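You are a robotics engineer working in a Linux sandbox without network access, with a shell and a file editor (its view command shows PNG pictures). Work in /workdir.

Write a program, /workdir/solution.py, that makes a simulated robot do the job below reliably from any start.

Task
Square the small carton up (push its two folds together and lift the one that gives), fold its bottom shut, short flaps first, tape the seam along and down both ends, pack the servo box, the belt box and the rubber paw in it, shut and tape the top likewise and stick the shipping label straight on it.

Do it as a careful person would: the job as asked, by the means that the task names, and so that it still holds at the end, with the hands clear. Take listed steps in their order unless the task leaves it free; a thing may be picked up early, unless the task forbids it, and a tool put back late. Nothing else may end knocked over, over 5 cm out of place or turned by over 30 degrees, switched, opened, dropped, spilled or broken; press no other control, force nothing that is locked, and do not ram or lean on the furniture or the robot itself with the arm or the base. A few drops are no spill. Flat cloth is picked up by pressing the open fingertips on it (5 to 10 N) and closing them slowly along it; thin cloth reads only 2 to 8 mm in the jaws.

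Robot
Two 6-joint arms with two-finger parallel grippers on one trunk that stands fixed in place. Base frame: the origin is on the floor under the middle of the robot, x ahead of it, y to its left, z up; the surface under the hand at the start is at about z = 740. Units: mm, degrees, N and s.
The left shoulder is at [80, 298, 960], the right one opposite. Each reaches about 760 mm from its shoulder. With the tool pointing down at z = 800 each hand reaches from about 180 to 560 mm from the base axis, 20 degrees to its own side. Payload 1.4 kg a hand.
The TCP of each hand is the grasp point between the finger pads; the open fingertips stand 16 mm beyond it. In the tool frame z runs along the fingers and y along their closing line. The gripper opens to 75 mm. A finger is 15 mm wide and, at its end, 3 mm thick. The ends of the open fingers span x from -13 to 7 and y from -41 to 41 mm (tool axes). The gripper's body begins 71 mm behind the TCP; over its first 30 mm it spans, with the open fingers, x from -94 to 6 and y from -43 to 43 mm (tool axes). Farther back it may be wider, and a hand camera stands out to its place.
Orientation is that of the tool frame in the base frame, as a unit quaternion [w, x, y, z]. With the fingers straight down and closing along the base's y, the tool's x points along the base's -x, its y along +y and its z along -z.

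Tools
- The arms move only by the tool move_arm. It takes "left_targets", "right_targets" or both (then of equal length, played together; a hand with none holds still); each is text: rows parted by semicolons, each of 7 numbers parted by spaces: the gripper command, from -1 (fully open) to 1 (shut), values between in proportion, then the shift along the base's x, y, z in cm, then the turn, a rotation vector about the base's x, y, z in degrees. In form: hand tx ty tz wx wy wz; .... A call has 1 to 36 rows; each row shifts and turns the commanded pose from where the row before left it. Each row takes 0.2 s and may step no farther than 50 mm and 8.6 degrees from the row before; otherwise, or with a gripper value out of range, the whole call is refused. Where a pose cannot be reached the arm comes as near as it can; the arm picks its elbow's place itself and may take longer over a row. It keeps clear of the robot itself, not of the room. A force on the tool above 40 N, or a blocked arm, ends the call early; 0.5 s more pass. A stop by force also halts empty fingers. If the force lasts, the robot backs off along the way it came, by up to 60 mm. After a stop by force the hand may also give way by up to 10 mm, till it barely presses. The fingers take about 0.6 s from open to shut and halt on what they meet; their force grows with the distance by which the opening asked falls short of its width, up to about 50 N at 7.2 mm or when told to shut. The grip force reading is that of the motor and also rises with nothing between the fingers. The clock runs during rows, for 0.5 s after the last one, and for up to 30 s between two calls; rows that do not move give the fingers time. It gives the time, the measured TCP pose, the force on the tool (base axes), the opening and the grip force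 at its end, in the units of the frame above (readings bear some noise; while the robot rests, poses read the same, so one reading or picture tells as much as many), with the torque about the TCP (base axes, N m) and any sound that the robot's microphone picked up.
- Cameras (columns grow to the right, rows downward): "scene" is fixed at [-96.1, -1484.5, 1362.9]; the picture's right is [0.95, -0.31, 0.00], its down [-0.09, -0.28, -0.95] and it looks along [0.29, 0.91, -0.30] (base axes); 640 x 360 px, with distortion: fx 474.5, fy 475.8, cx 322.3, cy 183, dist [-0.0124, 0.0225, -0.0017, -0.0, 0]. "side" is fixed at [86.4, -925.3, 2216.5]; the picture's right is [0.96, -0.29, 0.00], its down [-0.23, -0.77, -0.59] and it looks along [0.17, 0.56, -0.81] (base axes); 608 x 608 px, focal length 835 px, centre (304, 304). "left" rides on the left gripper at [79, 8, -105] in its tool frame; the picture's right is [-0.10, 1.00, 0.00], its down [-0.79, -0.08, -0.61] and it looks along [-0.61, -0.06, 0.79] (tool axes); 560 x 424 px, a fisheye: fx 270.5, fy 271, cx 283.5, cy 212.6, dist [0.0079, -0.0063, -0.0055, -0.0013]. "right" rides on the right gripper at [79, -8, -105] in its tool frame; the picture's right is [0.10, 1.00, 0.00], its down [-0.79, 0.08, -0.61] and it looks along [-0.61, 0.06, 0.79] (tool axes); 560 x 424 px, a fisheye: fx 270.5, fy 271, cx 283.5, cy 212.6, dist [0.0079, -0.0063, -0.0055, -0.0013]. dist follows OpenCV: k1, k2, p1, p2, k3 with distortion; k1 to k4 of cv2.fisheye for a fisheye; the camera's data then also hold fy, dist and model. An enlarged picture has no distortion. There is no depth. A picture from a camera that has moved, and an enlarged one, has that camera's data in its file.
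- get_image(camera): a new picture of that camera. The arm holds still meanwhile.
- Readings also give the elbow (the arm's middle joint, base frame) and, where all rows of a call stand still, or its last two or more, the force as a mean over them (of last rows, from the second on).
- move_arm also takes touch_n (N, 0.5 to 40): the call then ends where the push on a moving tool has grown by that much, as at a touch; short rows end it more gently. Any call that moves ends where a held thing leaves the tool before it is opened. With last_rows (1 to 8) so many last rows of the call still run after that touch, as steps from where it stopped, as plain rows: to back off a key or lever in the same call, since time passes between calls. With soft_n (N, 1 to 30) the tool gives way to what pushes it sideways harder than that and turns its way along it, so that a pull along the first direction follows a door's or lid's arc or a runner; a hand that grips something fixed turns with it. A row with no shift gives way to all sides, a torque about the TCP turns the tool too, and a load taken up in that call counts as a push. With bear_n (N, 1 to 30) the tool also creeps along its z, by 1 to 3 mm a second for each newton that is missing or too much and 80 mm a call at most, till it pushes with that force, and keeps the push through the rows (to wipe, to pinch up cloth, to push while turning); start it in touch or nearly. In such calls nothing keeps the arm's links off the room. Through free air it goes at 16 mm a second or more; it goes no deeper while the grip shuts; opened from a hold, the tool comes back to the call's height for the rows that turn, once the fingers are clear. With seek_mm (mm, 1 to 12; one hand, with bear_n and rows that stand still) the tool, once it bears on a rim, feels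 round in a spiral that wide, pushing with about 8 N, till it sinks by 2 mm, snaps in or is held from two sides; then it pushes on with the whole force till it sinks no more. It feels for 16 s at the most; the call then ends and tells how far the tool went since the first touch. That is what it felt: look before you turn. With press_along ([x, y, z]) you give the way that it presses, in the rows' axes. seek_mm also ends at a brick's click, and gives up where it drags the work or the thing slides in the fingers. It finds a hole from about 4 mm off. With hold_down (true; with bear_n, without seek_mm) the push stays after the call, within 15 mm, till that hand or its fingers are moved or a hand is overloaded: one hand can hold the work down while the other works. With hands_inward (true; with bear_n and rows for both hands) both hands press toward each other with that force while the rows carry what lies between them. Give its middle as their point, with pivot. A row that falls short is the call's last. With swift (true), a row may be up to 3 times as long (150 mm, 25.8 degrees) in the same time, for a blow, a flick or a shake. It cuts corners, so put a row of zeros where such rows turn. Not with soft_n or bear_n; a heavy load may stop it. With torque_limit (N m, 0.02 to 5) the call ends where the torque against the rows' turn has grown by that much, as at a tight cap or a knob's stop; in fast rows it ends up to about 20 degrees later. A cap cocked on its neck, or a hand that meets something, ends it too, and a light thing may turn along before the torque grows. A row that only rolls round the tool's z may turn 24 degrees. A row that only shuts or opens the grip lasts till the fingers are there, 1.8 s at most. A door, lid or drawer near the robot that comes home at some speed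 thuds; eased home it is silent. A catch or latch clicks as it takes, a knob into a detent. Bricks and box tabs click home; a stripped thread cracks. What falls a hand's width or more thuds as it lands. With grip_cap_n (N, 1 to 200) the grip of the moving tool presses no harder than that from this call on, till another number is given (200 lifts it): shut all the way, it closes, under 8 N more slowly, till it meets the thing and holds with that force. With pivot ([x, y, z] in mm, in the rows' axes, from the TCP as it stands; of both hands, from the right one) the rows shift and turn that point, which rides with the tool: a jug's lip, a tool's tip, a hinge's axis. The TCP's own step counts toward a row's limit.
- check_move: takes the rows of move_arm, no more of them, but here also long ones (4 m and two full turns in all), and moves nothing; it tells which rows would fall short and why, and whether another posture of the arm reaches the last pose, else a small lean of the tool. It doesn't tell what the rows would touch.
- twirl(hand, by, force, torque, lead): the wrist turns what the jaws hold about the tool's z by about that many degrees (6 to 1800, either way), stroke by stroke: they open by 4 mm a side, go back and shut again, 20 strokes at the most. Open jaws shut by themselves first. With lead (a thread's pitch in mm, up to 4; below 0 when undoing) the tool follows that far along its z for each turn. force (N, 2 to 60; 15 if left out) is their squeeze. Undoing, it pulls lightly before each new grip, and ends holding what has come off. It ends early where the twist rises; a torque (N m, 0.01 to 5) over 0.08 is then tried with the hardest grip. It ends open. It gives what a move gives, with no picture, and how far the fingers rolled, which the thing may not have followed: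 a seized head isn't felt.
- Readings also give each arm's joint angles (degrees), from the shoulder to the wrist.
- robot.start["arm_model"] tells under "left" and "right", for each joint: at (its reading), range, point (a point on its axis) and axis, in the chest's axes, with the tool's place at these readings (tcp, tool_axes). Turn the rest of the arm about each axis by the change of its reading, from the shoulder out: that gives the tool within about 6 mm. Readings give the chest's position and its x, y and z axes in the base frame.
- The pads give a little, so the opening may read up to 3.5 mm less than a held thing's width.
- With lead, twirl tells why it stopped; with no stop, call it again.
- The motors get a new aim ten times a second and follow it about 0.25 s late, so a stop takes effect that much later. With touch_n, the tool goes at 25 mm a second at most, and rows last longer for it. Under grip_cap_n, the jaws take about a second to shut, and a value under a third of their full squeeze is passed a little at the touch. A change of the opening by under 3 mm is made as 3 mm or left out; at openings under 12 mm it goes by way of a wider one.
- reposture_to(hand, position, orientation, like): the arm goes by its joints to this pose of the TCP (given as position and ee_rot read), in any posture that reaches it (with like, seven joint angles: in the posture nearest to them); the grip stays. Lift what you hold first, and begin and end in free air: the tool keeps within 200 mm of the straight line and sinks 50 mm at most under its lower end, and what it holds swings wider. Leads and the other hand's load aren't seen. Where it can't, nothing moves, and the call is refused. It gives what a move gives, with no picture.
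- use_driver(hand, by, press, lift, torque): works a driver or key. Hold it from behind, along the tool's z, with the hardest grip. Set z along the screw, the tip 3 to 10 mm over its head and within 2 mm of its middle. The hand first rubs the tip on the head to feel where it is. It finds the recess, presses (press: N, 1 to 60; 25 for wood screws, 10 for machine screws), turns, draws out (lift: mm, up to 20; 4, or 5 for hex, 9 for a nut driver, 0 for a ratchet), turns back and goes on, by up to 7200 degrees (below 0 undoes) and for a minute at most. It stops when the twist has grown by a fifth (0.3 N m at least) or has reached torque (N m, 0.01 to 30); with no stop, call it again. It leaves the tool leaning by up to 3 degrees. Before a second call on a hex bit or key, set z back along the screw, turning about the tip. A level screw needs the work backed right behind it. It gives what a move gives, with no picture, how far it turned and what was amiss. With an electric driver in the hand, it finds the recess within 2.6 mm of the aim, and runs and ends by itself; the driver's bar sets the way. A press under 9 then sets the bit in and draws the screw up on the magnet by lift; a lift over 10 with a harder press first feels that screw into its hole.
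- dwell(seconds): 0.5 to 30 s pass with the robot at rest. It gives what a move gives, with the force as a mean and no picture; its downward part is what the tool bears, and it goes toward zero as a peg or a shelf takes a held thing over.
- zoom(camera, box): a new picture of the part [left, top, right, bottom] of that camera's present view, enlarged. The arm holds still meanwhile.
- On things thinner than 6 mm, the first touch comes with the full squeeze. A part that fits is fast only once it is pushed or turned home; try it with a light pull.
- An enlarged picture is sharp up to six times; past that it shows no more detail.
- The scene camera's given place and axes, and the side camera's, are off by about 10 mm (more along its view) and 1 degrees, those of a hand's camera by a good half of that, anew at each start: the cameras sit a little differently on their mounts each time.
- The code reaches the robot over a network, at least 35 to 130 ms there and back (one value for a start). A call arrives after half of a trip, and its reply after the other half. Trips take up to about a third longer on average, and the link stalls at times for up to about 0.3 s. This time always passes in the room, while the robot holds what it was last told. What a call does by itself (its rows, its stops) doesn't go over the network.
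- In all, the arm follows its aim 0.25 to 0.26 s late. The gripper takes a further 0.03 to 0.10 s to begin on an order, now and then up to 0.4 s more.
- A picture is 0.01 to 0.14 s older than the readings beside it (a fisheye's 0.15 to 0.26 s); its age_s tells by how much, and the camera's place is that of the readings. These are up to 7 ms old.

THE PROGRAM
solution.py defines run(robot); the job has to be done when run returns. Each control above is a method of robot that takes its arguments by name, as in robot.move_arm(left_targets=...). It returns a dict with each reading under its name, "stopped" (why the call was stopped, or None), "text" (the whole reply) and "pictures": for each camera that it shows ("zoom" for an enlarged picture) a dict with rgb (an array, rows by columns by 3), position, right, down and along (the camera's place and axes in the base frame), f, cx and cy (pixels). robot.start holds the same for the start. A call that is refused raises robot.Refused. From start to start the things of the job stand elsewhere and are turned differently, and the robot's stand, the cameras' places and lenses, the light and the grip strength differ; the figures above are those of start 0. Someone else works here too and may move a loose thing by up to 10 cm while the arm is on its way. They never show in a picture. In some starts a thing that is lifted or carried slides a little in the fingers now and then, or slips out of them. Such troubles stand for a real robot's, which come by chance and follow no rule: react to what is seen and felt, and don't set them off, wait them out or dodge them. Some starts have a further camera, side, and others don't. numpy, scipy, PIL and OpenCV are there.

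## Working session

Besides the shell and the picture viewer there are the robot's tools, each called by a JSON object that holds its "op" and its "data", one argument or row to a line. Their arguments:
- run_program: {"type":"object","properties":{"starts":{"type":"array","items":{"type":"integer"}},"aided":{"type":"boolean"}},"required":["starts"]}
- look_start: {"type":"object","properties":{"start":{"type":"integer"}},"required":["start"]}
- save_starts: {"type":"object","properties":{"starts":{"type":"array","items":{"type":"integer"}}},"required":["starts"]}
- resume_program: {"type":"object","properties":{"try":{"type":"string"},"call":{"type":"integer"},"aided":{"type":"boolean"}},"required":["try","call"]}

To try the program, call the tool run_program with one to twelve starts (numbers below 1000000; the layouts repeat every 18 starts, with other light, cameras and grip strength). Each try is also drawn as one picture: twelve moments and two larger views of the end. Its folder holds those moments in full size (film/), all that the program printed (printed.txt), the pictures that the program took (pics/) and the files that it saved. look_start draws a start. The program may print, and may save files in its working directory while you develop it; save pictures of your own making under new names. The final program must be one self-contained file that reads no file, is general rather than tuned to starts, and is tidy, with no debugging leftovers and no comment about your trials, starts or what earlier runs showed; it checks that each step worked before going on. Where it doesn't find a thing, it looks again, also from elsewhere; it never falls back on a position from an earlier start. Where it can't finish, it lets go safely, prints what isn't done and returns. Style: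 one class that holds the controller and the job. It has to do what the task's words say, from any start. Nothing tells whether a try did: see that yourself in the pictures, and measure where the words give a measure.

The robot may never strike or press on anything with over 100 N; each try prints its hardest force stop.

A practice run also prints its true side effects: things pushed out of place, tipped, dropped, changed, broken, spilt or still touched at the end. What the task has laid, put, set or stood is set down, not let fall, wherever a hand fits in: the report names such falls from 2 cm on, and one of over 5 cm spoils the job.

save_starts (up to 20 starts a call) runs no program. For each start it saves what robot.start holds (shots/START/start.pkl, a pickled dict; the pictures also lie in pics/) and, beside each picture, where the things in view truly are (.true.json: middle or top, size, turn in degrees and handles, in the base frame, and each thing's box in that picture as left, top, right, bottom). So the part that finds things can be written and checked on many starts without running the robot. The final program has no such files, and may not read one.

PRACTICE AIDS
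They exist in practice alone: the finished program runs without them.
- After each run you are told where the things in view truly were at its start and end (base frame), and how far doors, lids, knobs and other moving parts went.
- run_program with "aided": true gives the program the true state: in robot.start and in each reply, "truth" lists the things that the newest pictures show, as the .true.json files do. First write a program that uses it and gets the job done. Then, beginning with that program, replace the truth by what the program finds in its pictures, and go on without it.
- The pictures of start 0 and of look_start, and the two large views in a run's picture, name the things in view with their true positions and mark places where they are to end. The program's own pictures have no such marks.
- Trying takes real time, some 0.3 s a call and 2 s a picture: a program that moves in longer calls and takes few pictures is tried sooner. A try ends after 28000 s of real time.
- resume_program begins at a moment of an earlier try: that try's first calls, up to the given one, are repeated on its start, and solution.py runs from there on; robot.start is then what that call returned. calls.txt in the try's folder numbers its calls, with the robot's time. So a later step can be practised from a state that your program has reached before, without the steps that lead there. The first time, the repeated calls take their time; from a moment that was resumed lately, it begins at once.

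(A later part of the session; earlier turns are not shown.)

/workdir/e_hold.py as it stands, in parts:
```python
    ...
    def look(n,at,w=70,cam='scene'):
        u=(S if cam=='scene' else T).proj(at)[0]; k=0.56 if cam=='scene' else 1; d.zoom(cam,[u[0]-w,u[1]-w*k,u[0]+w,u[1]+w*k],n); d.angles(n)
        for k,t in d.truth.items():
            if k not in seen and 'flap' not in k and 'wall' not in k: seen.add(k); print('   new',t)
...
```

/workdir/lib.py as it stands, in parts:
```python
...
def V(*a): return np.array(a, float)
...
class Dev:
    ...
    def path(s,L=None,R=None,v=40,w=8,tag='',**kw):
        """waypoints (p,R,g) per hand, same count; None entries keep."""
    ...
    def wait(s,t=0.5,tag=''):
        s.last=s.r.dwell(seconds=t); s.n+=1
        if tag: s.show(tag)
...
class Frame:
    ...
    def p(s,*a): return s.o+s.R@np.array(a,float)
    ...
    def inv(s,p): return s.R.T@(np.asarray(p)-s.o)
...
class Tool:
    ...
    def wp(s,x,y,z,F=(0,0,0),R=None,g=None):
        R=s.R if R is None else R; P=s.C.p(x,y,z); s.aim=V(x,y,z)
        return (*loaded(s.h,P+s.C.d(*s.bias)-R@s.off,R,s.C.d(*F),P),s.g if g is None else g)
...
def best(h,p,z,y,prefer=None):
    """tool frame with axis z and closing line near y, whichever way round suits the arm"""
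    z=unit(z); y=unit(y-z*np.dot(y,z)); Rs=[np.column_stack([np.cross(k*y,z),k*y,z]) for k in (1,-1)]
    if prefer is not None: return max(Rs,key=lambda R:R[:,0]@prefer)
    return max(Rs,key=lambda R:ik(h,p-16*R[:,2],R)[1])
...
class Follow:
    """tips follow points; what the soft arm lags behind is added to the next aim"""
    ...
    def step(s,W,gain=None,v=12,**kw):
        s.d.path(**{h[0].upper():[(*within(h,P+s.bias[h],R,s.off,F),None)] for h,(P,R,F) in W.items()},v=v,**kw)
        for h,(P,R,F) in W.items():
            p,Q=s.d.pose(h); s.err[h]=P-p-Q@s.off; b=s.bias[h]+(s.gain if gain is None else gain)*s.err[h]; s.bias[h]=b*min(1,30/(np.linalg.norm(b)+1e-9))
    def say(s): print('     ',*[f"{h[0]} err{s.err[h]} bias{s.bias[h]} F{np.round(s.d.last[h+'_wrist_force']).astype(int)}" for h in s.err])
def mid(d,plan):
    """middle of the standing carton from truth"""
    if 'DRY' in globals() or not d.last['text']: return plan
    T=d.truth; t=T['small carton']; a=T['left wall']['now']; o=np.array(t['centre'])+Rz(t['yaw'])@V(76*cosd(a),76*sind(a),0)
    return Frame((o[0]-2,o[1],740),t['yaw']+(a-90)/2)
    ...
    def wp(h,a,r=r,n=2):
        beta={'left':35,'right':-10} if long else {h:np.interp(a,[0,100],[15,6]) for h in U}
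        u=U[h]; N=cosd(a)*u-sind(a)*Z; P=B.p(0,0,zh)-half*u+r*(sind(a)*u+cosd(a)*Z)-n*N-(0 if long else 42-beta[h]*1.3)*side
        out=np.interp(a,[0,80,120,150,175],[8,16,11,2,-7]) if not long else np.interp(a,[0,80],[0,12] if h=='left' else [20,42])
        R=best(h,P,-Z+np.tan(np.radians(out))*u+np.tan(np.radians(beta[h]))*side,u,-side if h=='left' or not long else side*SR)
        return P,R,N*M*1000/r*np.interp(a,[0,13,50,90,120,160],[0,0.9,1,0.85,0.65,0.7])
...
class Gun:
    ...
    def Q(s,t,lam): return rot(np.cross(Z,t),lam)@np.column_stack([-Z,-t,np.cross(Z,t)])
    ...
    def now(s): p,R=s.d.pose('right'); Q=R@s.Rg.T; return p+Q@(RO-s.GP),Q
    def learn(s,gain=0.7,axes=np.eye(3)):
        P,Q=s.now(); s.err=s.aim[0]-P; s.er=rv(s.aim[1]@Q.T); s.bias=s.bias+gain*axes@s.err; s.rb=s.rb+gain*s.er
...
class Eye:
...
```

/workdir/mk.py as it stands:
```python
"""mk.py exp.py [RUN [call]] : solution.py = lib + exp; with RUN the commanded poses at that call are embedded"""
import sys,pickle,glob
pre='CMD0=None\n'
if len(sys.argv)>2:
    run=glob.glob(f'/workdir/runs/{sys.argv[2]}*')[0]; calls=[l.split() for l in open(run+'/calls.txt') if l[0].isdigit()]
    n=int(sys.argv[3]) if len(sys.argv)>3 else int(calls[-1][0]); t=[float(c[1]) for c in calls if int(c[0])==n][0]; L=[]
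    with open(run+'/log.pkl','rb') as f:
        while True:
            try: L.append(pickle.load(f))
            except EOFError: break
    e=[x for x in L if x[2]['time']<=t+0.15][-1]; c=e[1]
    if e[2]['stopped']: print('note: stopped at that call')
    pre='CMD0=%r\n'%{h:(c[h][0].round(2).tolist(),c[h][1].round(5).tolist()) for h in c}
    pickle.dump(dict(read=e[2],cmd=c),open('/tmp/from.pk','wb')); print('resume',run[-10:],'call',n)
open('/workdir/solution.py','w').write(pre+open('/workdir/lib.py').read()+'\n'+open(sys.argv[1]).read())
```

View /workdir/v/a.png

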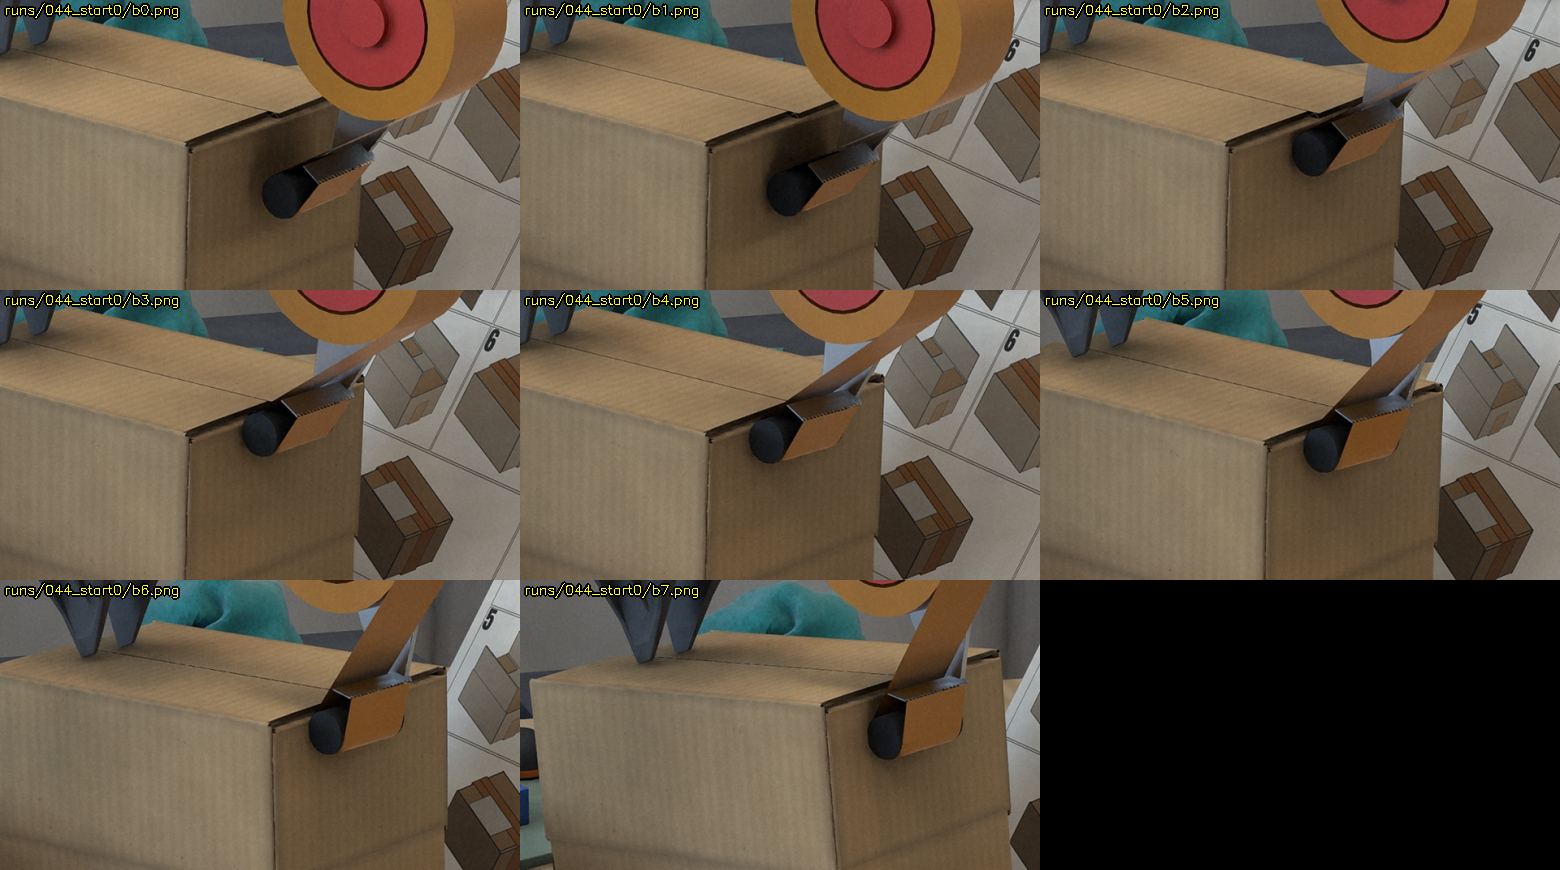

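```bash
cd /workdir && cat > e.py <<'EOF'
def run(robot):
    d=Dev(robot); look=Eye(d); g=Gun(d); g.bias=V(0,0,-3); g.rb=V(-1,0,0)
    B=mid(d,Frame((415,-58,740),-59)); t=B.d(-1,0,0)
    RL=best('left',B.p(-60,0,230),B.d(1.5,0,-1),B.d(0,1,0),B.d(-1,0,0)); f=Follow(d,gain=0.5); f.bias['left']=V(7,-4,4)
    f.step({'left':(B.p(-80,0,177),RL,-13*Z)},w=3); f.step({'left':(B.p(-80,0,177),RL,-13*Z)}); f.say()
    d.path(R=[g.wp(B.p(150,0,215),g.Q(t,3))],v=15)
    def go(x,z,lam,fz=0,fx=0,v=10):
        d.path(R=[g.wp(B.p(x,0,z),g.Q(t,lam),B.d(fx,0,-fz))],v=v,w=4); g.learn(0.5,np.outer(B.d(0,1,0),B.d(0,1,0)) if fz else np.eye(3))
        if fz: print('     roller',B.inv(g.now()[0]),'F',B.R.T@d.last['right_wrist_force'],'er',g.er)
    for lam in (40,15,-15,-42):
        go(95,210,lam,v=20); go(95,195,lam); go(95,186,lam,9,v=6); d.wait(1); look(f'c{lam}a',B.p(90,0,185),40,say=False); go(65,186,lam,9,-1,v=6); look(f'c{lam}b',B.p(90,0,185),40); go(60,205,lam); look(f'c{lam}c',B.p(90,0,185),40,say=False)
EOF
python3 mk.py e.py 043 && python3 dry.py 0 043_start0/a3.pkl -g
```

```text
resume 043_start0 call 153
dry ok, t=49
call: armgap lowL lowR marginL marginR beam
0: 212 103 182 41 62 65 | 1: 280 111 182 44 62 65 | 2: 287 119 182 46 64 65 | 3: 127 119 182 46 58 65 | 4: 108 119 182 46 58 65 | 5: 67 119 182 46 54 65 | 6: 43 119 182 46 53 65 | 7: 49 119 182 46 49 65 | 8: 92 119 182 46 53 65 | 9: 198 119 182 46 64 65 | 10: 168 119 182 46 60 65 | 11: 133 119 182 46 55 65 | 12: 137 119 182 46 55 65 | 13: 181 119 182 46 54 65 | 14: 290 119 182 46 54 65 | 15: 284 119 182 46 54 65 | 16: 251 119 182 46 56 65 | 17: 253 119 182 46 57 65 | 18: 264 119 182 46 32 65 | 19: 333 119 182 46 33 65 | 20: 335 119 182 46 33 65 | 21: 321 119 182 46 36 65 | 22: 309 119 182 46 32 65
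```

```bash
cd /workdir && cat e.py && wc -l lib.py
```

```text
def run(robot):
    d=Dev(robot); look=Eye(d); g=Gun(d); g.bias=V(0,0,-3); g.rb=V(-1,0,0)
    B=mid(d,Frame((415,-58,740),-59)); t=B.d(-1,0,0)
    RL=best('left',B.p(-60,0,230),B.d(1.5,0,-1),B.d(0,1,0),B.d(-1,0,0)); f=Follow(d,gain=0.5); f.bias['left']=V(7,-4,4)
    f.step({'left':(B.p(-80,0,177),RL,-13*Z)},w=3); f.step({'left':(B.p(-80,0,177),RL,-13*Z)}); f.say()
    d.path(R=[g.wp(B.p(150,0,215),g.Q(t,3))],v=15)
    def go(x,z,lam,fz=0,fx=0,v=10):
        d.path(R=[g.wp(B.p(x,0,z),g.Q(t,lam),B.d(fx,0,-fz))],v=v,w=4); g.learn(0.5,np.outer(B.d(0,1,0),B.d(0,1,0)) if fz else np.eye(3))
        if fz: print('     roller',B.inv(g.now()[0]),'F',B.R.T@d.last['right_wrist_force'],'er',g.er)
    for lam in (40,15,-15,-42):
        go(95,210,lam,v=20); go(95,195,lam); go(95,186,lam,9,v=6); d.wait(1); look(f'c{lam}a',B.p(90,0,185),40,say=False); go(65,186,lam,9,-1,v=6); look(f'c{lam}b',B.p(90,0,185),40); go(60,205,lam); look(f'c{lam}c',B.p(90,0,185),40,say=False)
410 lib.py
```

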